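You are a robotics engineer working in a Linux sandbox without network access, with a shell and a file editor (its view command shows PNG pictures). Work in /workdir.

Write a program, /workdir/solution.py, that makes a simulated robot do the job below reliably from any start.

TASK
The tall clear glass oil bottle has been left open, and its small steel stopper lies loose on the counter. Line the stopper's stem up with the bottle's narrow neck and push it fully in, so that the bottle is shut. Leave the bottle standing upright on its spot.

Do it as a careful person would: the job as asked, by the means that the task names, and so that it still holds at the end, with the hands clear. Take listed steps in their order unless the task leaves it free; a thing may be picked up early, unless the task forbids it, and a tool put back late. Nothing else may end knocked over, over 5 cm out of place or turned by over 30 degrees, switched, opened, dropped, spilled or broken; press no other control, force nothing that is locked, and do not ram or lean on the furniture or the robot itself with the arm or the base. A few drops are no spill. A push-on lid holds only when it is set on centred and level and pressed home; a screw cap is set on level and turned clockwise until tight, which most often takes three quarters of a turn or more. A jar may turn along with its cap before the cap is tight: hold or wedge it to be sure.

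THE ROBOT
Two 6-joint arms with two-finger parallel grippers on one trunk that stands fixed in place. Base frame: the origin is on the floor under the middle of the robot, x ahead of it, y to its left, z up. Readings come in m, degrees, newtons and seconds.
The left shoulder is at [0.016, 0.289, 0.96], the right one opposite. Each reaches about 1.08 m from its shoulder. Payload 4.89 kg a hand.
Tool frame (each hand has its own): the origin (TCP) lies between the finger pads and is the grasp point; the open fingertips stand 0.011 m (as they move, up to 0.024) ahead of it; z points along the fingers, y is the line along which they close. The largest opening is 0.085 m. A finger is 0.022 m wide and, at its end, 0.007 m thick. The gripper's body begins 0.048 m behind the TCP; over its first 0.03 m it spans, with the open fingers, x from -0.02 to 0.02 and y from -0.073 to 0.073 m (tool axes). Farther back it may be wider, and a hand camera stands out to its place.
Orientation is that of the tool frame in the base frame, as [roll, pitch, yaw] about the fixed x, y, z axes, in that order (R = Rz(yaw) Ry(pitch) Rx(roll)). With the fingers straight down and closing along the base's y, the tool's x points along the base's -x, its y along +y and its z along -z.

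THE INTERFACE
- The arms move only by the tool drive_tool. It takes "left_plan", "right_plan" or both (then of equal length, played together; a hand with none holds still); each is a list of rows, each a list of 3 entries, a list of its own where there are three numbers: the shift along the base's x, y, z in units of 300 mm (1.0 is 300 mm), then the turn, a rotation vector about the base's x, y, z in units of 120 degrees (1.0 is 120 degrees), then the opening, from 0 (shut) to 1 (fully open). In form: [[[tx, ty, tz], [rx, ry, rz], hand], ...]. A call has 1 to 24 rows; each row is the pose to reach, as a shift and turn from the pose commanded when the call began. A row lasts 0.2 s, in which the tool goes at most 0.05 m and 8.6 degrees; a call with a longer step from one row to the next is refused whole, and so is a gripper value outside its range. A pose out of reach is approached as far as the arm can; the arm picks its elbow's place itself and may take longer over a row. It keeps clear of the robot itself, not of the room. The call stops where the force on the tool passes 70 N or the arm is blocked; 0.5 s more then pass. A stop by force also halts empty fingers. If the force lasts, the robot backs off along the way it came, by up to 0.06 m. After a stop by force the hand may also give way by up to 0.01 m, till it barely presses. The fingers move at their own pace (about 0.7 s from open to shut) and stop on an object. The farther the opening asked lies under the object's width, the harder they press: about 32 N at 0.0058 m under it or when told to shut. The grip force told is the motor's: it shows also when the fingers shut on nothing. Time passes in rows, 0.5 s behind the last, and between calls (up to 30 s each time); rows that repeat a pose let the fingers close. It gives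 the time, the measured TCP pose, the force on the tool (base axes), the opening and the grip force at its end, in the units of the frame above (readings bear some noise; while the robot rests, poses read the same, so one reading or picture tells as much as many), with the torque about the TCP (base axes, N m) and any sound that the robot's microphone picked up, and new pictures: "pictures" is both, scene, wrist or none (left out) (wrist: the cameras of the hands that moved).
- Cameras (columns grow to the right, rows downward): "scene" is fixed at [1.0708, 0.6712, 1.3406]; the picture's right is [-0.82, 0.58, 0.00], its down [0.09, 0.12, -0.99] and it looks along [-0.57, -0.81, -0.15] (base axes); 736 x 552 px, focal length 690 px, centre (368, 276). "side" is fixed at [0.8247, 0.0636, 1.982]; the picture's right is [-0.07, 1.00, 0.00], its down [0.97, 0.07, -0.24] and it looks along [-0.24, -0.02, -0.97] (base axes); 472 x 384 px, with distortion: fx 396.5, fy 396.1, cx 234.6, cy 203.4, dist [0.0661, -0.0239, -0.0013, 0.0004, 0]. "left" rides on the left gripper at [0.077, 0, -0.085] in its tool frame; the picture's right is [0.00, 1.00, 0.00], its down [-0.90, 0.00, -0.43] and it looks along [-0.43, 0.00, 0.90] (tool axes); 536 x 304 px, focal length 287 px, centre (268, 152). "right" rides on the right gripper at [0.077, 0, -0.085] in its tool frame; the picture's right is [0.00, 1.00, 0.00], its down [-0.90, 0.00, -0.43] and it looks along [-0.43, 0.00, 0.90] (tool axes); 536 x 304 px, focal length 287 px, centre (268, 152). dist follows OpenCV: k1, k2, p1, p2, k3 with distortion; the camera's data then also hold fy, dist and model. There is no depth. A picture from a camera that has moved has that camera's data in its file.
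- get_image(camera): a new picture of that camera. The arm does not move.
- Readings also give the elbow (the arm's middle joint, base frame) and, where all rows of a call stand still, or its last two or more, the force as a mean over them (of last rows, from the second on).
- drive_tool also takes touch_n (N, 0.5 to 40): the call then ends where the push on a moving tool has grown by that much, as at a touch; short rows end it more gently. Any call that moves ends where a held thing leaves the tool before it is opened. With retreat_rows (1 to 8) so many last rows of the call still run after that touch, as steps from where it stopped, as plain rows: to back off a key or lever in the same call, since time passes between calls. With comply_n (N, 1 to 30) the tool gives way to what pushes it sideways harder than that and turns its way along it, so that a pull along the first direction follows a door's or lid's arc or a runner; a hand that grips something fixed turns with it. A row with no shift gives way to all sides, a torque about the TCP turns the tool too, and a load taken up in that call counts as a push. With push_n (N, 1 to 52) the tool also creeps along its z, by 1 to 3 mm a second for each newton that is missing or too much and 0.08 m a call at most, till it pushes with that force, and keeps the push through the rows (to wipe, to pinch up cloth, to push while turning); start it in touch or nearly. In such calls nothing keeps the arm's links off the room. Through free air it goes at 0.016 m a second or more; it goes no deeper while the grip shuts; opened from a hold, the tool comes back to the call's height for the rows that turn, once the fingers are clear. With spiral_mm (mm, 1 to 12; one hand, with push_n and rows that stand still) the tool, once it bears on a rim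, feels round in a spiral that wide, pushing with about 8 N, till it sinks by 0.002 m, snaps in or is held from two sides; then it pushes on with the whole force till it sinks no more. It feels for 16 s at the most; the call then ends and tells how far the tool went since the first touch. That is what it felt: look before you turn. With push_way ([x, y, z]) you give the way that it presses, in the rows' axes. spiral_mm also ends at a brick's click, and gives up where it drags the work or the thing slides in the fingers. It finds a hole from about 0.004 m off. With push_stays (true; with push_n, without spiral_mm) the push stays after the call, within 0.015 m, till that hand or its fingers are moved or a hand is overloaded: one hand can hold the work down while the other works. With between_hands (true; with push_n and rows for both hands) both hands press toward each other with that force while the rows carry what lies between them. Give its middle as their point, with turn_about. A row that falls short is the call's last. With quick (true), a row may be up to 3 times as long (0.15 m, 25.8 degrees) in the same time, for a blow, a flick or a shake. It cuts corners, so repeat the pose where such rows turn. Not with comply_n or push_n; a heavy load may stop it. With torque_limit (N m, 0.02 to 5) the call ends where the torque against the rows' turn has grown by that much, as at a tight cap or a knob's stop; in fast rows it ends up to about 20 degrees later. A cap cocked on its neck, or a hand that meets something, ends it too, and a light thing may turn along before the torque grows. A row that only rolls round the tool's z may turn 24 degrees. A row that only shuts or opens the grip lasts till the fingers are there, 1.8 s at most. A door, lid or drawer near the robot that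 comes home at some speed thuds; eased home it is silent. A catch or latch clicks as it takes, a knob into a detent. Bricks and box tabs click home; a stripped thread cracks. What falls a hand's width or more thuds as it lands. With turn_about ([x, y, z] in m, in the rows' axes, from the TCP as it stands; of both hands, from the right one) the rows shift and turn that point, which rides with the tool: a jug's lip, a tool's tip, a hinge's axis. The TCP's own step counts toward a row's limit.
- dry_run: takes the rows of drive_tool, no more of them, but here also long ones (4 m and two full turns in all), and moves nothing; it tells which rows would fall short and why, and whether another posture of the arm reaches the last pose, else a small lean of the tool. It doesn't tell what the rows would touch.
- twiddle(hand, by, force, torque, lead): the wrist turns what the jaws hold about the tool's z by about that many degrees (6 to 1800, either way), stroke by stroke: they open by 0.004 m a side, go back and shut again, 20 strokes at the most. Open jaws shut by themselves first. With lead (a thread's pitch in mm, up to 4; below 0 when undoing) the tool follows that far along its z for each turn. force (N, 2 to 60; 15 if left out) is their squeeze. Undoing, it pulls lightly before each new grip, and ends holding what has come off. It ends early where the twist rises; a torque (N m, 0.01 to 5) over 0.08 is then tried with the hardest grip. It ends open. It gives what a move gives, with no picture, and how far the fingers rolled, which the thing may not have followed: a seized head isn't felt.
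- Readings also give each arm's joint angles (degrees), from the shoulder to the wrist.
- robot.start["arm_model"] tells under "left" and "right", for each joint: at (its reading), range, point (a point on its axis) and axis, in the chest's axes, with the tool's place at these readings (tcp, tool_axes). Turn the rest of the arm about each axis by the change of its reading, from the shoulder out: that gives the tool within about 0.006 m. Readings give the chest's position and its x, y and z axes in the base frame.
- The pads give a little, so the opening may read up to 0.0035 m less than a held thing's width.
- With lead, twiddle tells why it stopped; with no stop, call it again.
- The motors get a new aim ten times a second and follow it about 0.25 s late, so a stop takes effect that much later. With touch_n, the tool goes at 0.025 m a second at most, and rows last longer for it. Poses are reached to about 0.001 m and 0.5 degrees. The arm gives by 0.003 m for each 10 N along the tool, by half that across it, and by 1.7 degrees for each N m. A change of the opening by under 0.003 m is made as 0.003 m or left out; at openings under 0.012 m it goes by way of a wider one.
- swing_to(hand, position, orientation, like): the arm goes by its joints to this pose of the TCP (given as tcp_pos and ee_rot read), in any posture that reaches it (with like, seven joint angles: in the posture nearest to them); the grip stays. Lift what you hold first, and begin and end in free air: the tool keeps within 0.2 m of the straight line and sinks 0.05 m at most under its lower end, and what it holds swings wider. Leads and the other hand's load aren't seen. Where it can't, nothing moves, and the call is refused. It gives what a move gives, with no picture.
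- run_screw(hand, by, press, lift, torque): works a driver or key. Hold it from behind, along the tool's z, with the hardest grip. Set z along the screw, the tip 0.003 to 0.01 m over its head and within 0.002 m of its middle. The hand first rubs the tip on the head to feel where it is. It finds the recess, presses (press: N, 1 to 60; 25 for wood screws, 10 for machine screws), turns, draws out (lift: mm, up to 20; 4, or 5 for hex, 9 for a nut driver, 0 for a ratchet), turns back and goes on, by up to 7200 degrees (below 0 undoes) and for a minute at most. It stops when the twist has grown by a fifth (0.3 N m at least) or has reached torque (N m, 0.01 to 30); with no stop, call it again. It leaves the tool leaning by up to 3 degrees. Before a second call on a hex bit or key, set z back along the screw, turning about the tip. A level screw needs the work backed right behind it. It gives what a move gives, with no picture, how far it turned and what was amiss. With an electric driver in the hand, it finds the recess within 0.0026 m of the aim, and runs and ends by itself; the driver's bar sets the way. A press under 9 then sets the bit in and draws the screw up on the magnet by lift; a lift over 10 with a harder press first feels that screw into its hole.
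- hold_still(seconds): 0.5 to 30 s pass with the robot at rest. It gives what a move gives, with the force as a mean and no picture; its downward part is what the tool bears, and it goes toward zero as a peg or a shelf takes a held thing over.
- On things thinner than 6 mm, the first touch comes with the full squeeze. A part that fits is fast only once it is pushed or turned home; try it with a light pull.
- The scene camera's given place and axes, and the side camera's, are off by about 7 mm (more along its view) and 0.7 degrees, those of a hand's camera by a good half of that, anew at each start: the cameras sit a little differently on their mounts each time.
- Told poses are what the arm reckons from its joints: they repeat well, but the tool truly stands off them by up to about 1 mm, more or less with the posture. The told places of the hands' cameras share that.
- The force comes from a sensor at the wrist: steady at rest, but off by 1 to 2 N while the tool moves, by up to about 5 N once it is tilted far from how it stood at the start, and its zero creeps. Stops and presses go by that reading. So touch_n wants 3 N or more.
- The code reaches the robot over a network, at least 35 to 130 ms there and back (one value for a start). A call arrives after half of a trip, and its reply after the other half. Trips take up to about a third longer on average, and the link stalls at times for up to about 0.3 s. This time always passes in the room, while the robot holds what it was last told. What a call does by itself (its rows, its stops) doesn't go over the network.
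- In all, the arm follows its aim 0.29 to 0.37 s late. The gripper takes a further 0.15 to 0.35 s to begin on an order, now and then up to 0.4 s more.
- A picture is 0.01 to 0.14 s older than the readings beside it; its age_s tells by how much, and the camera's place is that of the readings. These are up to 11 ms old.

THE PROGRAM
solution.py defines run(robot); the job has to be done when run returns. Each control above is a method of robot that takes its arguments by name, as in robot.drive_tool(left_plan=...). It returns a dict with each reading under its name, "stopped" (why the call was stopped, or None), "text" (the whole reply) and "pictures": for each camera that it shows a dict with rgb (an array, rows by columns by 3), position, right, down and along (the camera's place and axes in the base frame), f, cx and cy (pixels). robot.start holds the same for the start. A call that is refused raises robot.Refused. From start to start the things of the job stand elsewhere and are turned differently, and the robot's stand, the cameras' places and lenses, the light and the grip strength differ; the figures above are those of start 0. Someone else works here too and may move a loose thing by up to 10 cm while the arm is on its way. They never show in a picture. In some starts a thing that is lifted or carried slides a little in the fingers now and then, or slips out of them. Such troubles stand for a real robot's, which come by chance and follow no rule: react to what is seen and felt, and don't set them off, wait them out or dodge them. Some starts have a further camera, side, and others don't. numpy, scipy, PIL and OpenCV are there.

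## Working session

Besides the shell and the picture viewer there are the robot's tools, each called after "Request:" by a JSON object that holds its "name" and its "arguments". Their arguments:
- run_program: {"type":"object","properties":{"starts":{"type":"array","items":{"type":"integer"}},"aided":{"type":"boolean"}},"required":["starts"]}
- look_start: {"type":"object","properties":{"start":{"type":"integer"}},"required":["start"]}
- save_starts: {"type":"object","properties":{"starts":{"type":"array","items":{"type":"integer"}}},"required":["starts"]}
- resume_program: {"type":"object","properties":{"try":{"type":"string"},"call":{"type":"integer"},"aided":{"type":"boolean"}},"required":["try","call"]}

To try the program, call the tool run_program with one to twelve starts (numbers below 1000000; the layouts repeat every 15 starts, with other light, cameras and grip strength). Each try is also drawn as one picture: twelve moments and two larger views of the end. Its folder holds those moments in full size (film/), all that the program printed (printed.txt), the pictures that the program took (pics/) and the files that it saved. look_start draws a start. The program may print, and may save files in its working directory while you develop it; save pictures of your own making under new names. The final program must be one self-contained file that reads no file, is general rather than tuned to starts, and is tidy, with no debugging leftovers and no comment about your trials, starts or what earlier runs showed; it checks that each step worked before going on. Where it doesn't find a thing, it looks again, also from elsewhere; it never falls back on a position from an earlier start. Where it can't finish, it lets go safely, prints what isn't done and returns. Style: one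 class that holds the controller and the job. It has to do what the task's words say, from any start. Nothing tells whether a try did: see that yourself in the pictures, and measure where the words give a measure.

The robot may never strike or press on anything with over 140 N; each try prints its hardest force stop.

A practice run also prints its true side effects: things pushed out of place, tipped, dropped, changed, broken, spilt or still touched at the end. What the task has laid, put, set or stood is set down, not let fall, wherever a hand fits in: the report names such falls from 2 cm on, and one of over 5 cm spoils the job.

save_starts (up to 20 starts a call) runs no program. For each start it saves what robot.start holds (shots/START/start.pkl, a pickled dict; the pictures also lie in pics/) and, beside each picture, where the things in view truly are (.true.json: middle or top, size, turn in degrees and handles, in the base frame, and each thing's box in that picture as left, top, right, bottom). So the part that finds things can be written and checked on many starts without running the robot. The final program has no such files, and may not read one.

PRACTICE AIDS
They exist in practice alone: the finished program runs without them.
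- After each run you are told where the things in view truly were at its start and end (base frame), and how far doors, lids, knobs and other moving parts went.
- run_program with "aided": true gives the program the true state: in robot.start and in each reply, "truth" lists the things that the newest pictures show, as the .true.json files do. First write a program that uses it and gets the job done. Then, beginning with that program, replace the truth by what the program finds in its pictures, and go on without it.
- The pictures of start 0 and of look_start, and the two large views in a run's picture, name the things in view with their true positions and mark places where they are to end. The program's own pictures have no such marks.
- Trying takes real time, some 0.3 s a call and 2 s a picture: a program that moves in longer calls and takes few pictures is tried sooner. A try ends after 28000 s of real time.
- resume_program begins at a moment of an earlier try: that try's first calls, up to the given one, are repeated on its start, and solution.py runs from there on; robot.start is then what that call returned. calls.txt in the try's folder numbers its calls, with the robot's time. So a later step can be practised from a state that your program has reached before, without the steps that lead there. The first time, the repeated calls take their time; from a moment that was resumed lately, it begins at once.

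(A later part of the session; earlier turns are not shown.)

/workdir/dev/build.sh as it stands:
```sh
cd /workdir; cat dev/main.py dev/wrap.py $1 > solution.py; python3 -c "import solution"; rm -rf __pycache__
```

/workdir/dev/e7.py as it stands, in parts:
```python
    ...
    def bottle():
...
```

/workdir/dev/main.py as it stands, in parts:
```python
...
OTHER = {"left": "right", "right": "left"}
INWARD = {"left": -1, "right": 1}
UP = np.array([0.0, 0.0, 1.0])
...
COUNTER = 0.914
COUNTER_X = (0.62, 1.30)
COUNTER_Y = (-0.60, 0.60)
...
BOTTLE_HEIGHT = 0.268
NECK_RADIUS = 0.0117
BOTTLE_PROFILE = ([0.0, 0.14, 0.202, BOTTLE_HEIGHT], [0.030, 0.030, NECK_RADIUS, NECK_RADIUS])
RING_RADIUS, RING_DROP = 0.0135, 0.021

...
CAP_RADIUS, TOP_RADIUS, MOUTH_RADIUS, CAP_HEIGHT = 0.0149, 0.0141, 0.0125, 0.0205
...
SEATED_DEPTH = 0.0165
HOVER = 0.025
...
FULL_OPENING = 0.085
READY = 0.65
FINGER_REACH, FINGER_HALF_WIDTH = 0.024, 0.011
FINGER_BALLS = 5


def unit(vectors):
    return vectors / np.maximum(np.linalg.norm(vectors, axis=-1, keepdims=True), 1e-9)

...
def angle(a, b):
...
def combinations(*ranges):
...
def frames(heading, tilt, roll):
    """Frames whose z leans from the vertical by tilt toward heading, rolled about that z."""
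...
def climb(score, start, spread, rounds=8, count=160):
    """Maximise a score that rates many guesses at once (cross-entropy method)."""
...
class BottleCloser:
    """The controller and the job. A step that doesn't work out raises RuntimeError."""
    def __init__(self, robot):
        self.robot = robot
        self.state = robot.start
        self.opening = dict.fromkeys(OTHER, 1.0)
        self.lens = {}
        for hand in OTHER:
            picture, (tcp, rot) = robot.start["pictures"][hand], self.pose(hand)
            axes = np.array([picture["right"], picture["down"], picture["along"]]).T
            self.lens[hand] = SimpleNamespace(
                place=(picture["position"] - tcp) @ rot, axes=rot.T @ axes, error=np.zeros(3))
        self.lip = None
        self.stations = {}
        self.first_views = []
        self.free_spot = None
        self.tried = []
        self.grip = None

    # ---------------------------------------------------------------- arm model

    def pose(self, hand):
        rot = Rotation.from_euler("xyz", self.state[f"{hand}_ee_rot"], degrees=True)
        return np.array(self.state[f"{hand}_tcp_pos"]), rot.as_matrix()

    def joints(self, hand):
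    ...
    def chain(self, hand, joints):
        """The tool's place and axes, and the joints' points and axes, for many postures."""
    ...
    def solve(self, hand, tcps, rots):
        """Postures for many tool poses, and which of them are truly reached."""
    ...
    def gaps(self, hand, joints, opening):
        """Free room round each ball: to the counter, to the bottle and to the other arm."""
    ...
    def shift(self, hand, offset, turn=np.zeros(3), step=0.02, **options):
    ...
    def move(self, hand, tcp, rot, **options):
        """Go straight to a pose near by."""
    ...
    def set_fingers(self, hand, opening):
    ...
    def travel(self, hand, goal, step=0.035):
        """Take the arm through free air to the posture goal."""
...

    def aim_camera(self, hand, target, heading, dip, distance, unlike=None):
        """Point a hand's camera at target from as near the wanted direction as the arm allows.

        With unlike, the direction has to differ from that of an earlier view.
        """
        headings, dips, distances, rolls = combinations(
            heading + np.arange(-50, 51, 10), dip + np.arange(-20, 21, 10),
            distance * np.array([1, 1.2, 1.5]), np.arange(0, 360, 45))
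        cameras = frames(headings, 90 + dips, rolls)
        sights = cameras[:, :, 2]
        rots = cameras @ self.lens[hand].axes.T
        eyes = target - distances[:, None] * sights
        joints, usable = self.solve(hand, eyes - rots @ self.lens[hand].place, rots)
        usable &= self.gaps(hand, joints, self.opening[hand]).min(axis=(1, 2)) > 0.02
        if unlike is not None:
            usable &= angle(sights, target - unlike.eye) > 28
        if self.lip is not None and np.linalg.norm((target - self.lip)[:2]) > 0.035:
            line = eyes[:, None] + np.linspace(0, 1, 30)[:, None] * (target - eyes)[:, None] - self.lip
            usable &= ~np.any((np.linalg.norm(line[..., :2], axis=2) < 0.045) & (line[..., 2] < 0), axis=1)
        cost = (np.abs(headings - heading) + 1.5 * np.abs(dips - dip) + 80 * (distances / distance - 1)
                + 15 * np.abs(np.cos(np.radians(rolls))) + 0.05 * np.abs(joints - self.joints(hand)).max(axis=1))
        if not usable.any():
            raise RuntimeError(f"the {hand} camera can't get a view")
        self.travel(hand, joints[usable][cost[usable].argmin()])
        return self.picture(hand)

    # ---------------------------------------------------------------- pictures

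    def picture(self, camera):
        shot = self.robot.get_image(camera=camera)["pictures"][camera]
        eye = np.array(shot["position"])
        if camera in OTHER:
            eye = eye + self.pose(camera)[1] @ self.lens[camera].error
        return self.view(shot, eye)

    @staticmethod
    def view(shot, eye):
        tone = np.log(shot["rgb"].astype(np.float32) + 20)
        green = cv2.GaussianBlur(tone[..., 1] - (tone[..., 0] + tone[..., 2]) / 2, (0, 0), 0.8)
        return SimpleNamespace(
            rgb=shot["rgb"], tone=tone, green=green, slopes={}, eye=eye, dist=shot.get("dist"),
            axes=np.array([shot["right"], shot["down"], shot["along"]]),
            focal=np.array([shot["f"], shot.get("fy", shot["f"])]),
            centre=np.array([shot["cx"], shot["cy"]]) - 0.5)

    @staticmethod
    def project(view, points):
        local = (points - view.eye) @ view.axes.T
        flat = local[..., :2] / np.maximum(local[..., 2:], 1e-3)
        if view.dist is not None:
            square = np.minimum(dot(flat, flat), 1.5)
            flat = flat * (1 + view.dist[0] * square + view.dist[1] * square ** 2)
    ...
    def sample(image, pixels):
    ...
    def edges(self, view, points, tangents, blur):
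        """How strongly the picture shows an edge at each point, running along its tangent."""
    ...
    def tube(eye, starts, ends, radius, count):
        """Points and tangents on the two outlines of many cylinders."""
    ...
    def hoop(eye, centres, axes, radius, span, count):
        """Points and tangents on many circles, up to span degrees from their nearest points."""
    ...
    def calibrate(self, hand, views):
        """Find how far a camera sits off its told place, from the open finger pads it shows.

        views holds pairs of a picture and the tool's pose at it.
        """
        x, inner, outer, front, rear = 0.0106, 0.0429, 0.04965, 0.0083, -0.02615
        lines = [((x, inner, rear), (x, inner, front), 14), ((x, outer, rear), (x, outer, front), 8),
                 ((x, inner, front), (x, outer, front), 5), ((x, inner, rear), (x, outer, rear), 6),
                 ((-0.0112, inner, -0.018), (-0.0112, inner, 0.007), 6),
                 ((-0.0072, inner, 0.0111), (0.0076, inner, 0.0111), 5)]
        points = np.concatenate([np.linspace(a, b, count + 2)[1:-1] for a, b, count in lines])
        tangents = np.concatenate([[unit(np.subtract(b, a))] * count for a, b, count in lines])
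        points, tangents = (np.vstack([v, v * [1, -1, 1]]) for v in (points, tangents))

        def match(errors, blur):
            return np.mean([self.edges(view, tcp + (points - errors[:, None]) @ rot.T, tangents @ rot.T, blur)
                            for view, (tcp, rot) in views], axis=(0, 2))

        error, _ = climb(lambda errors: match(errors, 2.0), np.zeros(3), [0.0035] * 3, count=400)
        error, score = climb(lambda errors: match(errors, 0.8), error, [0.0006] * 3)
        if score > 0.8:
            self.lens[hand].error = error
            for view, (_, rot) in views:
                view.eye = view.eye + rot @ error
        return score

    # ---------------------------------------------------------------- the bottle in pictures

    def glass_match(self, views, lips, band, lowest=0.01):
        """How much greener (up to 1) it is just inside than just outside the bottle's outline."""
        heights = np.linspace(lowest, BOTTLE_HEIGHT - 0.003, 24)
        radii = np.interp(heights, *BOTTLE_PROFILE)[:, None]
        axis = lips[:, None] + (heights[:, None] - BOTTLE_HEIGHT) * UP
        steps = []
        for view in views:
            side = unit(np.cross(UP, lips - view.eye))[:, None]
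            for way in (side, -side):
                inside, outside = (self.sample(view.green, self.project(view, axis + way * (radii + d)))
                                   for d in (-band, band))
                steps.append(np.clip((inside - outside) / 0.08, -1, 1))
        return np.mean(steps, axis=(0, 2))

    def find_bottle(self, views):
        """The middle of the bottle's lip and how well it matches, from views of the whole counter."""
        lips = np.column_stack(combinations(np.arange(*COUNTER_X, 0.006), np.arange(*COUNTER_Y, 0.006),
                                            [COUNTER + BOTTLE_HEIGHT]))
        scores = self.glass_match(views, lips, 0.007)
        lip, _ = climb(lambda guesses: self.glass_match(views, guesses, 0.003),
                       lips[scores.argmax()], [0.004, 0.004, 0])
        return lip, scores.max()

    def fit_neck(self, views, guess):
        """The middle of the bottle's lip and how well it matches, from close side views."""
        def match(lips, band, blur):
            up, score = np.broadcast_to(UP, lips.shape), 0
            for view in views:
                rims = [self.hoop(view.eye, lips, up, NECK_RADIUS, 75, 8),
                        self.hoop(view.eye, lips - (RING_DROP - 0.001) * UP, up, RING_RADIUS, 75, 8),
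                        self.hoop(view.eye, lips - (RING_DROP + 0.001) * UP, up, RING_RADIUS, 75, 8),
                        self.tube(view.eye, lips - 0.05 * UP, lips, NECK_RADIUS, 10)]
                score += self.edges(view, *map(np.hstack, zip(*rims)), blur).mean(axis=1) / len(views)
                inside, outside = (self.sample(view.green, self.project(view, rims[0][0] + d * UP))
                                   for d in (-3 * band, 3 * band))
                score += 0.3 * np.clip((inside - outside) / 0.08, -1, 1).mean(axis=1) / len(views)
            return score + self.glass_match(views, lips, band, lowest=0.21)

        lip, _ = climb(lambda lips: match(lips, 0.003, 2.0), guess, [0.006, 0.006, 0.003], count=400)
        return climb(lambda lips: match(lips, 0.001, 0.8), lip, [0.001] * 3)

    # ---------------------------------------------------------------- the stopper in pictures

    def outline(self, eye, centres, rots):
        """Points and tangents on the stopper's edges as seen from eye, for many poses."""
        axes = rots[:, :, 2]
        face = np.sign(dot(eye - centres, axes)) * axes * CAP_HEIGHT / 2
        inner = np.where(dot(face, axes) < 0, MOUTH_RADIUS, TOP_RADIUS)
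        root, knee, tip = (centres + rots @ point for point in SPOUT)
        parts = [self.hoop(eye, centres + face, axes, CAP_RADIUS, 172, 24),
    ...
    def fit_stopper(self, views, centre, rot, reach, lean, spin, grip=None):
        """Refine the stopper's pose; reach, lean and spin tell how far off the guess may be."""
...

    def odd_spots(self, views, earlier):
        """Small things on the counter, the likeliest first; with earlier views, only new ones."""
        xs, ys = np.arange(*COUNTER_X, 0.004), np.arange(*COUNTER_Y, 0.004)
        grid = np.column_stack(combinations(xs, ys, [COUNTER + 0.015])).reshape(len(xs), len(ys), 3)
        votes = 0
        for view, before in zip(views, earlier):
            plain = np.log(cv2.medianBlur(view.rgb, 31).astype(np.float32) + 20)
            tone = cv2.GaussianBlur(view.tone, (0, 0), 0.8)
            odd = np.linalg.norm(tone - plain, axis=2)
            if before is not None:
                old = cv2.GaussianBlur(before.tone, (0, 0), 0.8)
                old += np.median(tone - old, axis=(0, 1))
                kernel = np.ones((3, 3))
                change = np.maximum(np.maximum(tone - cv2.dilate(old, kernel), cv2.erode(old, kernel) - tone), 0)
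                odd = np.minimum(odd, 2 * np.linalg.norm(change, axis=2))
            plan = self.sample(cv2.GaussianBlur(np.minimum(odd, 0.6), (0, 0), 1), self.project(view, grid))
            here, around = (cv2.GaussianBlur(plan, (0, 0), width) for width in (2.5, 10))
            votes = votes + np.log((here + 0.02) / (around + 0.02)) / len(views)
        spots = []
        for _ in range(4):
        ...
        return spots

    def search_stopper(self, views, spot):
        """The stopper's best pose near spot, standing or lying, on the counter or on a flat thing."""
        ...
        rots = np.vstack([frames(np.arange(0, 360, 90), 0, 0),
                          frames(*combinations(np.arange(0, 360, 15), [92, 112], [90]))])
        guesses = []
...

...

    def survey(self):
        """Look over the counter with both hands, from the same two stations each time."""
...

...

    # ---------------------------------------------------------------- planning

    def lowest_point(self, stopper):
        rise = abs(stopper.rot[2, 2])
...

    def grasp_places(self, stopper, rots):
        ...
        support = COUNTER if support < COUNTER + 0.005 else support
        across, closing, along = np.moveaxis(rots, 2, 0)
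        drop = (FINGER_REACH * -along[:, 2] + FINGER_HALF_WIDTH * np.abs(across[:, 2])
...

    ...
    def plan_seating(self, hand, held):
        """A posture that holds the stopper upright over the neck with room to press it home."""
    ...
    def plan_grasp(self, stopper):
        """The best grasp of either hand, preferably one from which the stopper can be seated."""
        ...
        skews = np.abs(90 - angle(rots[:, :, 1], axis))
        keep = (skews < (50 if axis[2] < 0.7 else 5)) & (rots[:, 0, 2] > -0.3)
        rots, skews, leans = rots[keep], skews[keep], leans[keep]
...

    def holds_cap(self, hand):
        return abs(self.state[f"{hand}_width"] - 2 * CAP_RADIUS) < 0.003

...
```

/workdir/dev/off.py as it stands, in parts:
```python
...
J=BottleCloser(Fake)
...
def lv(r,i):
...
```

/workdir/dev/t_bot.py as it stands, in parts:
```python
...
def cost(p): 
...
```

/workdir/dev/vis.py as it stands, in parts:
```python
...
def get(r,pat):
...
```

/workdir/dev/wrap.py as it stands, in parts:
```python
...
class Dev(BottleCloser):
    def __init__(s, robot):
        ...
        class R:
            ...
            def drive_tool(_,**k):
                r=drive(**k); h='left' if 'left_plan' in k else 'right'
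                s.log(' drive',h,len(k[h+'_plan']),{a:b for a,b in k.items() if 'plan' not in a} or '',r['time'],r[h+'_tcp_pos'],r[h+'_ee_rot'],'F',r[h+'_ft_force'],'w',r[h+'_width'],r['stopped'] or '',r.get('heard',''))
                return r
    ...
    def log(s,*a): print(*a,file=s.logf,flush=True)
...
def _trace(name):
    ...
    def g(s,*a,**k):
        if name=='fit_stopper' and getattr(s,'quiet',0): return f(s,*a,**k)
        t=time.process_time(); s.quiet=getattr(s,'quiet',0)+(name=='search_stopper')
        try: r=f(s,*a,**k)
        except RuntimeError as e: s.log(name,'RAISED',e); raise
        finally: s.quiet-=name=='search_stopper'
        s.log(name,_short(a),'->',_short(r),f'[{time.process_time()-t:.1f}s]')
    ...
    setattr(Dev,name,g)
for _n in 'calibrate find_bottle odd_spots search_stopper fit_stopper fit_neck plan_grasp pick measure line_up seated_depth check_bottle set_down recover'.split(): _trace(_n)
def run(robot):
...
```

View /workdir/dev/z.png

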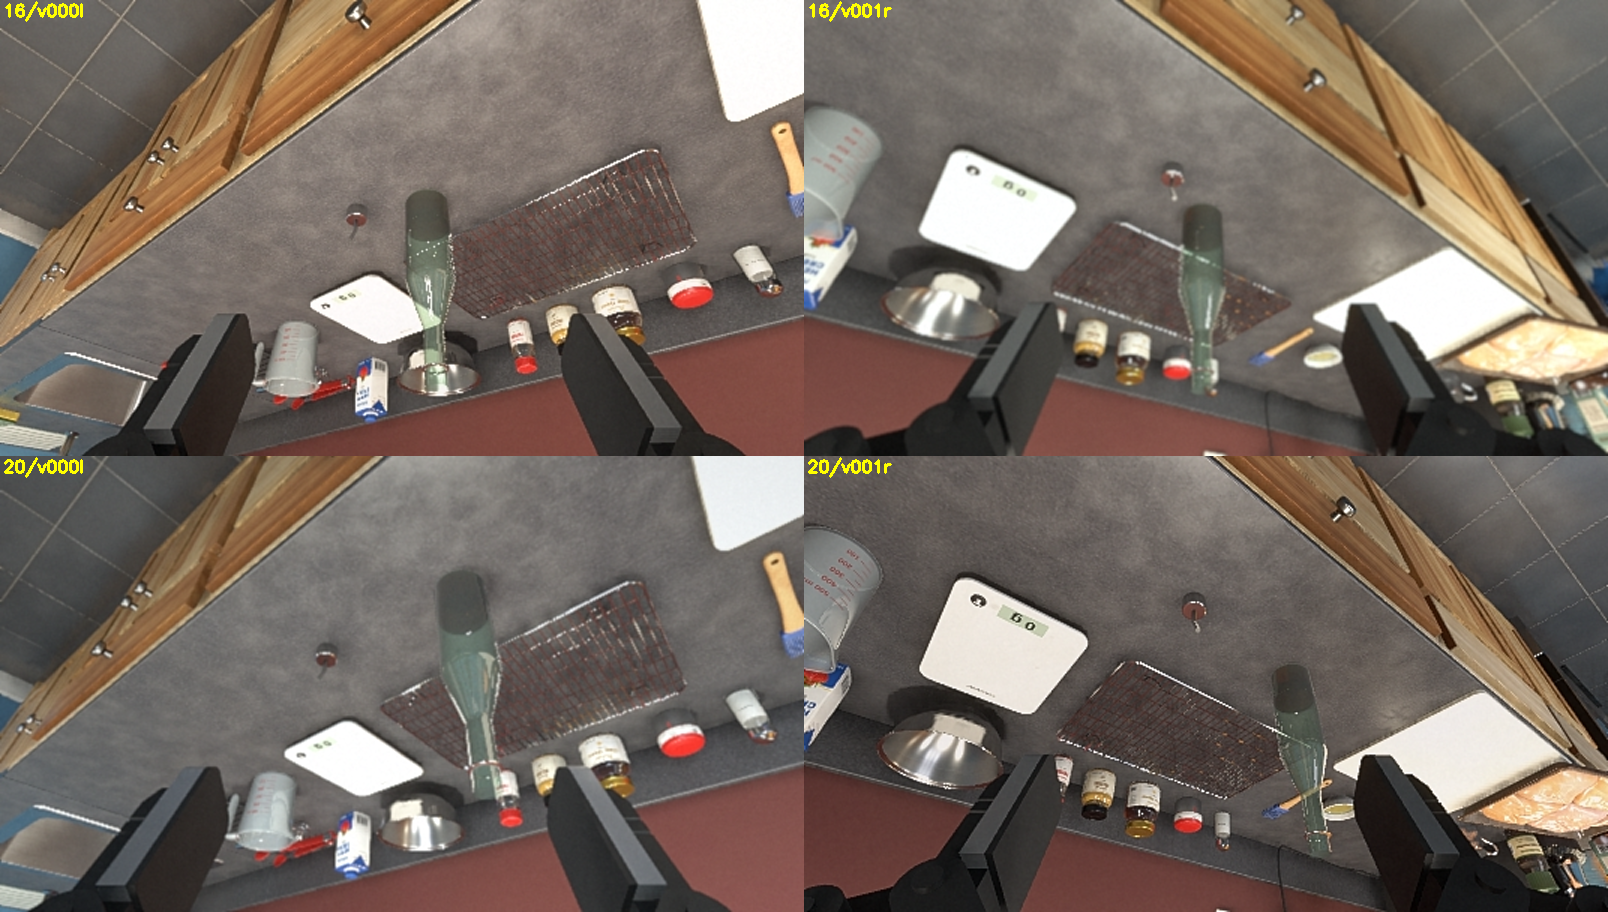

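```bash
cd /workdir; cp dev/main.py dev/main_v1.py; python3 - <<'E'
s=open('dev/main.py').read()
def rep(a,b,cnt=1):
    global s
    assert s.count(a)>=1,a
    s=s.replace(a,b,cnt)
def between(a,b,new):
    global s
    i=s.index(a); j=s.index(b,i) if b else len(s)
    s=s[:i]+new+s[j:]
rep("RING_RADIUS, RING_DROP = 0.0135, 0.021","RING_RADIUS, RING_DROP = 0.0145, 0.021")
rep("FINGER_BALLS = 5\n","FINGER_BALLS = 5\nSHOULDER, ARM_REACH = np.array([0.016, 0.289]), 1.08\n\nATTEMPTS = 10\n")
rep("""        self.grip = None

    # ---""","""        self.grip = None
        self.seating = None
        self.pressed_home = False

    # ---""")
between("    def aim_camera(","        headings, dips, distances, rolls",'''    def aim_camera(self, hand, target, heading, dip, distance, unlike=None):
        """Point a hand's camera at target from as near the wanted direction as the arm allows.

        With unlike, the direction has to differ from that of an earlier view.
        """
''')
rep("""        self.travel(hand, joints[usable][cost[usable].argmin()])
        return self.picture(hand)
""","""        self.travel(hand, joints[usable][cost[usable].argmin()])

    def look_twice(self, hand, target, headings, dips, distance):
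        \"\"\"Two pictures of target from different directions, by the same hand.\"\"\"
        views = [None]
        for heading, dip in zip(headings, dips):
            self.aim_camera(hand, target, INWARD[hand] * heading, dip, distance, unlike=views[-1])
            views.append(self.picture(hand))
        return views[1:]
""")
between("    def fit_neck(","    # ---------------------------------------------------------------- the stopper in",'''    def fit_neck(self, views, guess):
        """The middle of the bottle's lip and how well it matches, from close side views."""
        def match(lips, band, blur):
            up, score = np.broadcast_to(UP, lips.shape), 0
            for view in views:
                lip = self.hoop(view.eye, lips, up, NECK_RADIUS, 75, 8)
                walls = self.tube(view.eye, lips - 0.05 * UP, lips, NECK_RADIUS, 10)
                ring = [self.hoop(view.eye, lips - (RING_DROP + edge) * UP, up, RING_RADIUS, 75, 8)
                        for edge in (-0.001, 0.001)]
                outward = unit((walls[0] - lips[:, None]) * [1, 1, 0])
                score += self.edges(view, *map(np.hstack, zip(lip, walls, *ring)), blur).mean(axis=1)
                score += 4 * self.tint_step(view, lip[0], 3 * band * UP, 0.08)
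                score += 6 * self.tint_step(view, walls[0], 0.7 * band * outward, 0.3)
            height = (lips[:, 2] - COUNTER - BOTTLE_HEIGHT) / 0.002
            return score / len(views) + self.glass_match(views, lips, band, 0.21) - 0.03 * height ** 2

        lip, _ = climb(lambda lips: match(lips, 0.003, 2.0), guess, [0.006, 0.006, 0.002], count=400)
        return climb(lambda lips: match(lips, 0.001, 0.8), lip, [0.001] * 3)

''')
between("    def glass_match(","    def find_bottle(",'''    def tint_step(self, view, points, outward, most):
        """How much greener it is, on average, just inside the points than just outside them."""
        inside, outside = (self.sample(view.green, self.project(view, points + way))
                           for way in (-outward, outward))
        return np.clip(inside - outside, -most, most).mean(axis=1)

    def glass_match(self, views, lips, band, lowest=0.01):
        """How well (up to 1) the tint of the glass fills the bottle's outline, for many places."""
        heights = np.linspace(lowest, BOTTLE_HEIGHT - 0.003, 24)
        radii = np.interp(heights, *BOTTLE_PROFILE)[:, None]
        axis = lips[:, None] + (heights[:, None] - BOTTLE_HEIGHT) * UP
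        steps = []
        for view in views:
            side = unit(np.cross(UP, lips - view.eye))[:, None]
            steps += [self.tint_step(view, axis + radii * way, band * way, 0.08) for way in (side, -side)]
        return np.mean(steps, axis=0) / 0.08

''')
between("    def odd_spots(","    def search_stopper(",'''    def oddness(self, view, before):
        """Where a picture shows small things; with an earlier picture, only what may be new."""
        tone = cv2.GaussianBlur(view.tone, (0, 0), 0.8)
        odd = np.linalg.norm(tone - np.log(cv2.medianBlur(view.rgb, 31) + 20.0), axis=2)
        if before is not None:
            old = cv2.GaussianBlur(before.tone, (0, 0), 0.8)
            old += np.median(tone - old, axis=(0, 1))
            kernel = np.ones((3, 3))
            change = np.maximum(tone - cv2.dilate(old, kernel), cv2.erode(old, kernel) - tone)
            change = np.linalg.norm(np.maximum(change, 0), axis=2)
            cv2.circle(change, self.project(view, self.free_spot).astype(int).tolist(), 20, 1, -1)
            odd = np.minimum(odd, 2 * change)
        return cv2.GaussianBlur(np.minimum(odd, 0.6).astype(np.float32), (0, 0), 1)

    def likeliest_spot(self, views, earlier, checked):
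        """The place within reach that looks most like a small thing; checked places count less."""
        grid = np.stack(np.meshgrid(COUNTER + np.array([0.015, 0.032]), np.arange(*COUNTER_X, 0.004),
                                    np.arange(*COUNTER_Y, 0.004), indexing="ij"), axis=-1)[..., [1, 2, 0]]
        votes = np.zeros(grid.shape[:3])
        for view, before in zip(views, earlier):
            odd = self.oddness(view, before)
            for layer, points in zip(votes, grid):
                plan = self.sample(odd, self.project(view, points))
                here, around = (cv2.GaussianBlur(plan, (0, 0), width) for width in (2.5, 10))
                layer += np.log((here + 0.02) / (around + 0.02)) / len(views)
        for spot in checked:
            votes -= 0.5 * (np.linalg.norm((grid - spot)[..., :2], axis=-1) < 0.04)
        votes[np.linalg.norm(np.abs(grid[..., :2]) - SHOULDER, axis=-1) > ARM_REACH] = -np.inf
        return grid.reshape(-1, 3)[votes.argmax()]

''')
rep("""                          frames(*combinations(np.arange(0, 360, 15), [92, 112], [90]))])""",
"""                          frames(*combinations(np.arange(0, 360, 15), [92, 112], [90])),
                          frames(*combinations(np.arange(0, 360, 30), [135, 165], [90]))])""")
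between("    def survey(","    # ---------------------------------------------------------------- planning",'''    def to_station(self, hand):
        """Take an empty hand up to its place over the front of the counter."""
        self.opening[hand] = 1.0
        if hand in self.stations:
            self.travel(hand, self.stations[hand])
            return
        start = self.robot.start["pictures"][hand]
        views = [(self.view(start, np.array(start["position"])), self.pose(hand, self.robot.start))]
        self.aim_camera(hand, np.array([0.92, 0, COUNTER + 0.06]), INWARD[hand] * 38, 40, 0.58)
        self.stations[hand] = self.joints(hand)
        self.calibrate(hand, views + [(self.picture(hand), self.pose(hand))])

    def survey(self, side):
        """Look over the counter with both hands: from their stations, or at one side from elsewhere."""
        for hand in OTHER:
            self.to_station(hand)
        if side is not None:
            for hand in OTHER:
                self.aim_camera(hand, np.array([0.92, side, COUNTER + 0.04]), INWARD[hand] * 20, 50, 0.5)
        return [self.picture(hand) for hand in OTHER]

    def inspect(self, spot, headings):
        """Take two close views of spot; give the stopper's pose if they show it there."""
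        for hand in ("left", "right") if spot[1] > -0.2 else ("right", "left"):
            self.to_station(OTHER[hand])
            try:
                views = self.look_twice(hand, spot, headings, (50, 60), 0.19)
            except RuntimeError as trouble:
                print(f"Looking with the other hand: {trouble}.")
                continue
            stopper = self.search_stopper(views, spot)
            stopper.views = views
            return stopper if stopper.score > 0.6 else None
        return None

    def find_things(self):
        """Find the bottle and the loose stopper; where one isn't seen, look again from elsewhere."""
        checked, bottle_seen = [], False
        for turn, side in enumerate((None, None, 0.0, -0.25, 0.25, None)):
            views = self.survey(side)
            lip, score = self.find_bottle(views)
            if score > 0.62:
                self.lip, bottle_seen = lip, True
            if not bottle_seen:
                continue
            earlier = self.first_views if self.first_views and side is None else [None, None]
            checked.append(self.likeliest_spot(views, earlier, checked))
            stopper = self.inspect(checked[-1], (-10, 35) if turn % 2 else (15, 60))
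            if stopper:
                if self.free_spot is None:
                    self.free_spot, self.first_views = stopper.centre, views if side is None else []
                return stopper
        raise LookupError(f"the {'stopper' if bottle_seen else 'bottle'} isn't seen within reach")

''')
rep('''    def pose(self, hand):
        rot = Rotation.from_euler("xyz", self.state[f"{hand}_ee_rot"], degrees=True)
        return np.array(self.state[f"{hand}_tcp_pos"]), rot.as_matrix()
''','''    def pose(self, hand, state=None):
        state = state or self.state
        rot = Rotation.from_euler("xyz", state[f"{hand}_ee_rot"], degrees=True)
        return np.array(state[f"{hand}_tcp_pos"]), rot.as_matrix()
''')
rep("""        eye = np.array(shot["position"])
        if camera in OTHER:
            eye = eye + self.pose(camera)[1] @ self.lens[camera].error
        return self.view(shot, eye)""","""        return self.view(shot, shot["position"] + self.pose(camera)[1] @ self.lens[camera].error)""")
rep("""            for view, (_, rot) in views:
                view.eye = view.eye + rot @ error
        return score
""","")
between("    def lowest_point(","        across, closing, along",'''    @staticmethod
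    def lowest_point(stopper):
        rise = min(abs(stopper.rot[2, 2]), 1)
        return stopper.centre[2] - rise * CAP_HEIGHT / 2 - np.sqrt(1 - rise ** 2) * CAP_RADIUS

    def grasp_places(self, stopper, rots):
        """Tool places that put the cap between the pads with the fingertips just off its support."""
        support = max(self.lowest_point(stopper), COUNTER)
''')
rep("keep = (skews < (50 if axis[2] < 0.7 else 5))","keep = (skews < (50 if abs(axis[2]) < 0.7 else 10))")
between("    def holds_cap(",None,'''    def width(self):
        return self.state[f"{self.grip.hand}_width"]

    def check_hold(self):
        if abs(self.width() - 2 * CAP_RADIUS) > 0.003:
            raise RuntimeError("the fingers don't hold the stopper by its cap")

    def locate_again(self, hand, stopper):
        """The stopper's pose as the hand sees it just before it reaches in."""
        view = self.picture(hand)
        again = self.fit_stopper([view], stopper.centre, stopper.rot, 0.003, 2, 10)
        if again.score < 0.5:
            raise RuntimeError("the stopper is no longer where it lay")
        lowest = self.lowest_point(stopper)
        rise = (COUNTER if lowest < COUNTER + 0.007 else lowest) - self.lowest_point(again)
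        sight = again.centre - view.eye
        again.centre = again.centre + sight * rise / sight[2]
        return again

    def close_on(self, hand, stopper, rot):
        """Reach in from just in front of the stopper and shut the fingers on its cap."""
        tcp = self.grasp_places(stopper, rot[None])[0]
        self.grip = SimpleNamespace(hand=hand, rot=rot, held=None, lifted=False)
        if not self.move(hand, tcp, rot, step=0.005, touch_n=5):
            if np.linalg.norm(self.pose(hand)[0] - tcp) > 0.009:
                raise RuntimeError("the hand met something on its way to the stopper")
            self.shift(hand, 0.002 * UP)
        self.set_fingers(hand, 0.0)
        if self.width() < 0.003:
            raise RuntimeError("the fingers shut on nothing")
        self.grip.held = self.held(stopper, *self.pose(hand))

    def pick(self, stopper):
        """Take the loose stopper and lift it off its support."""
        grasp = self.plan_grasp(stopper)
        self.to_station(OTHER[grasp.hand])
        self.opening[grasp.hand] = READY if grasp.skew < 22 else 1.0
        self.travel(grasp.hand, grasp.before)
        stopper = self.locate_again(grasp.hand, stopper)
        self.tried.append(grasp.rot)
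        self.close_on(grasp.hand, stopper, grasp.rot)
        self.tried.pop()
        self.grip.lifted = True
        self.shift(grasp.hand, 0.03 * UP, step=0.015)
        self.check_hold()

    def carry(self):
        """Take the held stopper to just over the neck."""
        hand = self.grip.hand
        if self.glass_match([self.picture(OTHER[hand])], self.lip[None], 0.007)[0] < 0.3:
            raise RuntimeError("the bottle is no longer where it stood")
        posture = self.plan_seating(hand, self.grip.held)
        if posture is None:
            raise RuntimeError("the stopper can't be stood on the neck from this grasp")
        self.travel(hand, posture, step=0.025)
        self.check_hold()

    def look_at_neck(self, viewer, headings):
        """Two side views of the neck, in which the bottle's lip is found anew."""
        views = self.look_twice(viewer, self.lip + 0.012 * UP, headings, (-12, -12), 0.18)
        lip, score = self.fit_neck(views, self.lip)
        if score < 1.3:
            raise RuntimeError("the bottle's neck isn't seen where it was")
        self.lip = lip
        return views

    def measure(self, headings):
        """Find the neck, and the stopper's pose in the fingers, where it may have slid."""
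        held = self.grip.held
        views = self.look_at_neck(OTHER[self.grip.hand], headings)
        self.check_hold()
        tcp, rot = self.pose(self.grip.hand)
        fits = [self.fit_stopper(views, tcp + rot @ (held.centre + slide), rot @ held.rot, 0.003, 6, 30, (tcp, rot))
                for slide in ([0, 0, 0], [0, 0, 0.007], [0.006, 0, 0.002], [-0.006, 0, 0.002])]
        fit = max(fits, key=lambda fit: fit.score)
        if fit.score < 0.9:
            raise RuntimeError("the stopper isn't seen well in the fingers")
        mouth = fit.centre - fit.rot[:, 2] * CAP_HEIGHT / 2
        held.rot = self.held(fit, tcp, rot).rot
        held.centre = (mouth - tcp) @ rot + held.rot[:, 2] * CAP_HEIGHT / 2

    def mouth_offset(self):
        """From the bottle's lip to the open end of the held stopper."""
        held, (tcp, rot) = self.grip.held, self.pose(self.grip.hand)
        return tcp + rot @ (held.centre - held.rot[:, 2] * CAP_HEIGHT / 2) - self.lip

    def line_up(self, headings):
        """Bring the stopper upright over the neck, and measure till it is seen to be so."""
        hand, held = self.grip.hand, self.grip.held
        for tolerance in (3, 4, 5, 6):
            self.measure(headings)
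            rot = self.pose(hand)[1]
            axis = rot @ held.rot[:, 2]
            if angle(axis, UP) < tolerance and np.linalg.norm(self.mouth_offset() - HOVER * UP) < 0.015:
                return
            rot = Rotation.align_vectors([UP], [axis])[0].as_matrix() @ rot
            self.move(hand, self.lip + (HOVER + CAP_HEIGHT / 2) * UP - rot @ held.centre, rot, touch_n=6)
            headings = headings[::-1]
        raise RuntimeError("the stopper doesn't come upright over the neck")

    def feel_for_neck(self):
        """Lower the stopper lightly where the neck most likely is, till it slides over the lip.

        Each touch on the rim makes that place less likely. Tells whether the neck was found.
        """
        hand, steps = self.grip.hand, np.linspace(-0.003, 0.003, 31)
        places = np.column_stack(combinations(steps, steps, [0]))
        belief = np.exp(-0.5 * np.sum((places / 0.0011) ** 2, axis=1))
        catches = np.exp(-(cdist(places, places) / 0.0008) ** 4)
        self.shift(hand, 0.006 * UP - self.mouth_offset(), step=0.005, touch_n=4)
        for _ in range(8):
            if self.mouth_offset()[2] > 0.008:
                break
            self.shift(hand, places[(catches @ belief).argmax()] + 0.003 * UP - self.mouth_offset())
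            self.shift(hand, -0.010 * UP, step=0.002, touch_n=4)
            self.check_hold()
            offset = self.mouth_offset()
            if offset[2] < -0.004:
                return True
            if offset[2] > 0.003:
                break
            belief *= 1 - 0.9 * np.exp(-(np.linalg.norm((places - offset)[:, :2], axis=1) / 0.0008) ** 4)
        return False

    def seat(self):
        """Slide the held stopper over the neck."""
        hand = self.grip.hand
        self.seating = self.grip
        for headings in ((65, 5), (0, 50), (60, 15)):
            self.line_up(headings)
            if self.feel_for_neck():
                self.grip.lifted, self.grip.rot = False, self.pose(hand)[1]
                return
            self.shift(hand, (HOVER - min(self.mouth_offset()[2], 0)) * UP)
        raise RuntimeError("the stopper doesn't find the neck")

    def press(self):
        """Push the stopper straight down, harder if need be, till it snaps home."""
        hand = self.grip.hand
        free = self.state[f"{hand}_ft_force"][2]
        for force in (22, 35):
            load = self.state[f"{hand}_ft_force"][2] - free
            way = np.clip(self.mouth_offset()[2] + SEATED_DEPTH + 0.014, 0.006, 0.03)
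            self.shift(hand, -way * UP, step=0.002, touch_n=float(np.clip(force - load, 5, 40)))
            if "snap" in str(self.state.get("heard")):
                self.pressed_home = True
                break
        self.shift(hand, 0.00015 * max(self.state[f"{hand}_ft_force"][2] - free - 3, 0) * UP)

    def press_again(self, stopper):
        """Take hold of the stopper where it sits on the neck, and press it once more."""
        hand = self.seating.hand
        posture = self.plan_seating(hand, self.seating.held)
        if posture is None:
            raise RuntimeError("the stopper can't be reached on the neck")
        rot = self.chain(hand, posture[None])[1]
        joints, _ = self.solve(hand, self.grasp_places(stopper, rot) - 0.06 * rot[:, :, 2], rot)
        self.opening[hand] = READY
        self.travel(hand, joints[0])
        self.close_on(hand, stopper, rot[0])
        self.check_hold()
        self.press()

    def set_down(self):
        """Put what the hand carries on the counter, where the stopper was first found."""
        hand = self.grip.hand
        rots = frames(np.arange(0, 360, 5), 0, 0) @ self.grip.rot
        resting = SimpleNamespace(centre=self.free_spot * [1, 1, 0] + (COUNTER + CAP_HEIGHT / 2) * UP, rot=np.eye(3))
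        tcps = self.grasp_places(resting, rots)
        joints, usable = self.solve(hand, np.vstack([tcps + 0.04 * UP, tcps]), np.vstack([rots] * 2))
        usable &= self.gaps(hand, joints, READY)[..., 1].min(axis=1) > 0.012
        usable = usable.reshape(2, -1).all(axis=0)
        if not usable.any():
            raise RuntimeError("there is no place within reach to put the stopper")
        headings = np.degrees(np.arctan2(rots[:, 1, 2], rots[:, 0, 2]))
        best = np.flatnonzero(usable)[np.abs(headings[usable] - INWARD[hand] * 15).argmin()]
        self.to_station(OTHER[hand])
        self.travel(hand, joints[best], step=0.025)
        self.shift(hand, -0.046 * UP, step=0.004, touch_n=3)

    def let_go(self):
        """Open the working hand and draw it back; a carried stopper is set down first."""
        if self.grip is None:
            return
        hand = self.grip.hand
        if self.grip.lifted and self.width() > 0.003:
            try:
                self.set_down()
            except RuntimeError:
                if self.width() > 0.003:
                    raise
        self.grip = None
        self.set_fingers(hand, max(READY, min(self.state[f"{hand}_width"] / FULL_OPENING + 0.25, 1.0)))
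        self.shift(hand, -0.07 * self.pose(hand)[1][:, 2], touch_n=10)

    def stopper_on_neck(self):
        """The stopper's pose, with its depth over the lip, if side views show it on the bottle."""
        views = self.look_at_neck(OTHER[self.seating.hand], (5, 45))
        fits = [self.fit_stopper(views, self.lip + (CAP_HEIGHT / 2 - depth) * UP, frames(0, 0, spin), 0.002, 3, 60)
                for depth, spin in zip(*combinations([SEATED_DEPTH, 0.008], [0, 120, 240]))]
        fit = max(fits, key=lambda fit: fit.score)
        fit.depth = self.lip[2] - fit.centre[2] + CAP_HEIGHT / 2
        return fit if fit.score > 0.85 else None

    def advance(self):
        """Do what is left to do, as things stand; tell whether the bottle is seen to be shut."""
        self.let_go()
        stopper = self.stopper_on_neck() if self.seating else None
        if stopper is None:
            self.seating, self.pressed_home = None, False
            self.pick(self.find_things())
            self.carry()
            self.seat()
            self.press()
        elif self.pressed_home and stopper.depth > SEATED_DEPTH - 0.0035:
            return True
        else:
            self.press_again(stopper)
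        return False

    def run(self):
        shut = False
        for _ in range(ATTEMPTS):
            try:
                shut = self.advance()
            except (RuntimeError, self.robot.Refused) as trouble:
                print(f"Trying again: {trouble}.")
            except LookupError as trouble:
                print(f"Giving up: {trouble}.")
                break
            if shut:
                break
        try:
            self.let_go()
            for hand in ("right", "left"):
                self.to_station(hand)
        except (RuntimeError, self.robot.Refused) as trouble:
            print(f"The hands aren't back at their stations: {trouble}.")
        print("The bottle is shut." if shut else "Not done: the stopper isn't seen to be home in the bottle.")


def run(robot):
    BottleCloser(robot).run()
''')
open('dev/main.py','w').write(s)
w=open('dev/wrap.py').read()
w=w.replace("'calibrate find_bottle odd_spots search_stopper fit_stopper fit_neck plan_grasp pick measure line_up seated_depth check_bottle set_down recover'","'find_bottle likeliest_spot search_stopper fit_stopper fit_neck plan_grasp locate_again pick carry measure line_up feel_for_neck press press_again set_down stopper_on_neck'")
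w=w.replace("s.quiet=getattr(s,'quiet',0)+(name=='search_stopper')","Q=name in('search_stopper','stopper_on_neck'); s.quiet=getattr(s,'quiet',0)+Q").replace("s.quiet-=name=='search_stopper'","s.quiet-=Q")
w=w.replace("r['stopped'] or '',r.get('heard','')","(r['stopped'] or '')[:70],r.get('heard','')")
open('dev/wrap.py','w').write(w)
E
sh dev/build.sh; cat > dev/z.py <<'E'
from off import *
for s in range(16,28):
    r=f'runs/015_start{s}'; V=[lv(r,0),lv(r,1)]; t=[x for k,x in lv(r,4).truth.items() if 'stopper' in k][0]['centre']
    J.free_spot=None; ch=[]
    for k in range(4): ch.append(J.likeliest_spot(V,[None,None],ch))
    ids,hand,held,lip,pokes=pickle.load(open(r+'/exp.pkl','rb'))
    l,sc=J.fit_neck([lv(r,5),lv(r,6)],lip*[1,1,0]+[.003,.002,1.182])
    out=''
    if len(glob.glob(r+'/v016.pkl')):
        W=[lv(r,15),lv(r,16)]; l2,s2=J.fit_neck(W,lip); J.lip=l2
        fits = [J.fit_stopper(W, l2 + (CAP_HEIGHT / 2 - depth) * UP, frames(0, 0, spin), 0.002, 3, 60) for depth, spin in zip(*combinations([SEATED_DEPTH, 0.008], [0, 120, 240]))]
        f=max(fits,key=lambda f:f.score); out=f'seated {(l2-l)*1e3} {s2:.2f} depth {(l2[2]-f.centre[2]+CAP_HEIGHT/2)*1e3:.1f} {f.score:.2f}'
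    print(s,t[:2],[tuple(c.round(2).tolist()) for c in ch[:3]],(l-lip)*1e3,round(sc,2),out)
E
python3 dev/z.py
```

```text
16 [0.9, -0.07] [(0.9, -0.07, 0.93), (1.04, -0.3, 0.93), (1.03, -0.16, 0.93)] [0.25 0.24 1.12] 2.03 seated [-0.58 -0.73  2.77] 1.91 depth 19.6 0.83
17 [0.85, -0.07] [(0.85, -0.08, 0.93), (0.98, -0.3, 0.93), (1.01, -0.42, 0.93)] [-0.02 -0.17 -0.05] 2.5 seated [ 0.21 -1.08  3.26] 2.00 depth 19.7 0.97
18 [0.9, -0.07] [(0.9, -0.08, 0.93), (0.88, 0.38, 0.93), (1.03, -0.16, 0.93)] [ 0.01 -0.15  0.16] 2.39 seated [ 0.67 -0.35  3.01] 1.77 depth 20.1 0.91
19 [0.9, -0.07] [(0.91, -0.07, 0.93), (0.73, 0.2, 0.95), (1.04, -0.15, 0.93)] [-0.81  0.06 -0.17] 2.38 seated [1.68 0.58 2.93] 2.05 depth 20.0 1.05
20 [0.85, -0.07] [(0.85, -0.08, 0.93), (0.99, -0.31, 0.93), (0.98, -0.16, 0.93)] [ 0.35  0.6  11.1 ] 2.36 
21 [0.9, -0.12] [(0.9, -0.12, 0.93), (0.89, 0.33, 0.93), (1.02, 0.34, 0.93)] [-0.1  -0.18 -0.04] 2.39 seated [-0.21 -1.18  1.93] 1.87 depth 18.8 0.89
22 [0.85, -0.07] [(0.85, -0.07, 0.93), (0.69, -0.13, 0.93), (0.98, -0.16, 0.93)] [-0.13 -0.23 -0.42] 2.12 seated [-0.62 -1.16  2.13] 1.65 depth 18.4 0.82
23 [0.85, -0.07] [(0.86, -0.07, 0.93), (0.69, -0.13, 0.93), (0.98, -0.16, 0.93)] [-0.    0.03  0.01] 2.26 seated [-2.51 -1.76  2.92] 1.98 depth 20.1 0.93
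24 [0.9, -0.07] [(0.9, -0.07, 0.93), (0.72, -0.19, 0.95), (0.73, 0.2, 0.95)] [ 0.04 -0.08  0.02] 2.53 seated [-0.56 -1.16  3.93] 1.88 depth 20.7 1.05
25 [0.9, -0.12] [(0.9, -0.12, 0.93), (1.05, -0.44, 0.95), (1.03, 0.34, 0.93)] [ 0.07 -0.14  0.  ] 2.67 seated [-0.22 -0.61  3.22] 2.10 depth 19.8 1.08
26 [0.9, -0.07] [(0.9, -0.08, 0.93), (0.73, 0.2, 0.95), (1.04, -0.3, 0.93)] [-0.03 -0.   -0.07] 2.34 seated [-0.61 -0.52  2.41] 1.90 depth 20.2 0.90
27 [0.85, -0.07] [(0.85, -0.08, 0.93), (0.98, -0.3, 0.93), (0.96, 0.38, 0.95)] [-0.3  -0.52 13.67] 2.2 
```

```bash
cd /workdir; cat > dev/z.py <<'E'
from off import *
def on(W,l):
    fits = [J.fit_stopper(W, l + (CAP_HEIGHT / 2 - depth) * UP, frames(0, 0, spin), 0.002, 3, 60) for depth, spin in zip(*combinations([SEATED_DEPTH, 0.008], [0, 120, 240]))]
    f=max(fits,key=lambda f:f.score)
    t=[]
    for v in W:
        walls=J.tube(v.eye,l[None]-.014*UP,l[None],NECK_RADIUS,8)[0]; out=unit((walls-l)*[1,1,0])
        t.append(J.tint_step(v,walls,.0017*out,.08)[0]/.08)
    return f'depth {(l[2]-f.centre[2]+CAP_HEIGHT/2)*1e3:.1f} xy {(f.centre-l)[:2]*1e3} tilt {angle(f.rot[:,2],UP):.0f} sc {f.score:.2f} tint {np.array(t)}'
for s in range(16,28):
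    r=f'runs/015_start{s}'
    ids,hand,held,lip,pokes=pickle.load(open(r+'/exp.pkl','rb'))
    l,sc=J.fit_neck([lv(r,5),lv(r,6)],lip*[1,1,0]+[.003,.002,1.182])
    if len(glob.glob(r+'/v016.pkl')): print(s,'ON',on([lv(r,15),lv(r,16)],l),' BARE',on([lv(r,5),lv(r,6)],l))
E
python3 dev/z.py
```

```text
16 ON depth 16.8 xy [ 0.93 -0.07] tilt 1 sc 0.83 tint [0.52 0.68]  BARE depth 16.5 xy [0.82 6.22] tilt 13 sc 0.55 tint [0.86 1.  ]
17 ON depth 16.4 xy [ 0.31 -0.79] tilt 2 sc 0.97 tint [0.28 0.09]  BARE depth 17.8 xy [-0.82  6.38] tilt 9 sc 0.59 tint [0.86 1.  ]
18 ON depth 17.1 xy [0.67 0.02] tilt 1 sc 0.92 tint [0.27 0.5 ]  BARE depth 18.3 xy [-5.91  6.43] tilt 9 sc 0.59 tint [0.79 1.  ]
19 ON depth 17.1 xy [ 1.84 -0.84] tilt 1 sc 1.05 tint [0.3  0.57]  BARE depth 19.0 xy [-2.92  3.7 ] tilt 13 sc 0.60 tint [0.81 1.  ]
21 ON depth 16.9 xy [-0.82 -1.39] tilt 0 sc 0.89 tint [0.35 0.45]  BARE depth 20.0 xy [-6.99  3.69] tilt 8 sc 0.59 tint [0.94 1.  ]
22 ON depth 16.3 xy [-0.1 -0.6] tilt 2 sc 0.82 tint [0.58 0.16]  BARE depth -4.7 xy [0.61 2.77] tilt 16 sc 0.54 tint [0.68 1.  ]
23 ON depth 17.1 xy [-0.2  -0.82] tilt 1 sc 0.94 tint [0.49 0.54]  BARE depth 12.7 xy [-2.3   3.08] tilt 11 sc 0.54 tint [0.93 1.  ]
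24 ON depth 16.8 xy [-0.17 -0.66] tilt 1 sc 1.06 tint [0.52 0.31]  BARE depth -0.6 xy [-0.74 -0.6 ] tilt 15 sc 0.66 tint [0.99 1.  ]
25 ON depth 16.6 xy [-0.44 -0.8 ] tilt 1 sc 1.09 tint [0.47 0.53]  BARE depth 18.9 xy [-1.46  4.66] tilt 8 sc 0.57 tint [1. 1.]
26 ON depth 17.8 xy [-0.33 -0.46] tilt 2 sc 0.91 tint [0.44 0.58]  BARE depth -0.5 xy [-7.23  0.76] tilt 18 sc 0.66 tint [0.94 1.  ]
```

```bash
cd /workdir; python3 - <<'E'
s=open('dev/main.py').read()
def rep(a,b,cnt=1):
    global s
    assert s.count(a)>=1,a
    s=s.replace(a,b,cnt)
def between(a,b,new):
    global s
    i=s.index(a); j=s.index(b,i) if b else len(s)
    s=s[:i]+new+s[j:]
between("    def look_at_neck(","        tcp, rot = self.pose(self.grip.hand)\n        fits",'''    def look_at_neck(self, viewer, headings):
        return self.look_twice(viewer, self.lip + 0.012 * UP, headings, (-12, -12), 0.18)

    def measure(self, headings):
        """Find the neck, and the stopper's pose in the fingers, where it may have slid."""
        held = self.grip.held
        views = self.look_at_neck(OTHER[self.grip.hand], headings)
        self.check_hold()
        lip, score = self.fit_neck(views, self.lip)
        if score < 1.4:
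            raise RuntimeError("the bottle's neck isn't seen under the stopper")
        self.lip = lip
''')
rep("return fit if fit.score > 0.85 else None","return fit if fit.score > 0.74 else None")
rep("SEATED_DEPTH - 0.0035:","SEATED_DEPTH - 0.003:")
open('dev/main.py','w').write(s)
E
sh dev/build.sh
```

```text
(no output)
```

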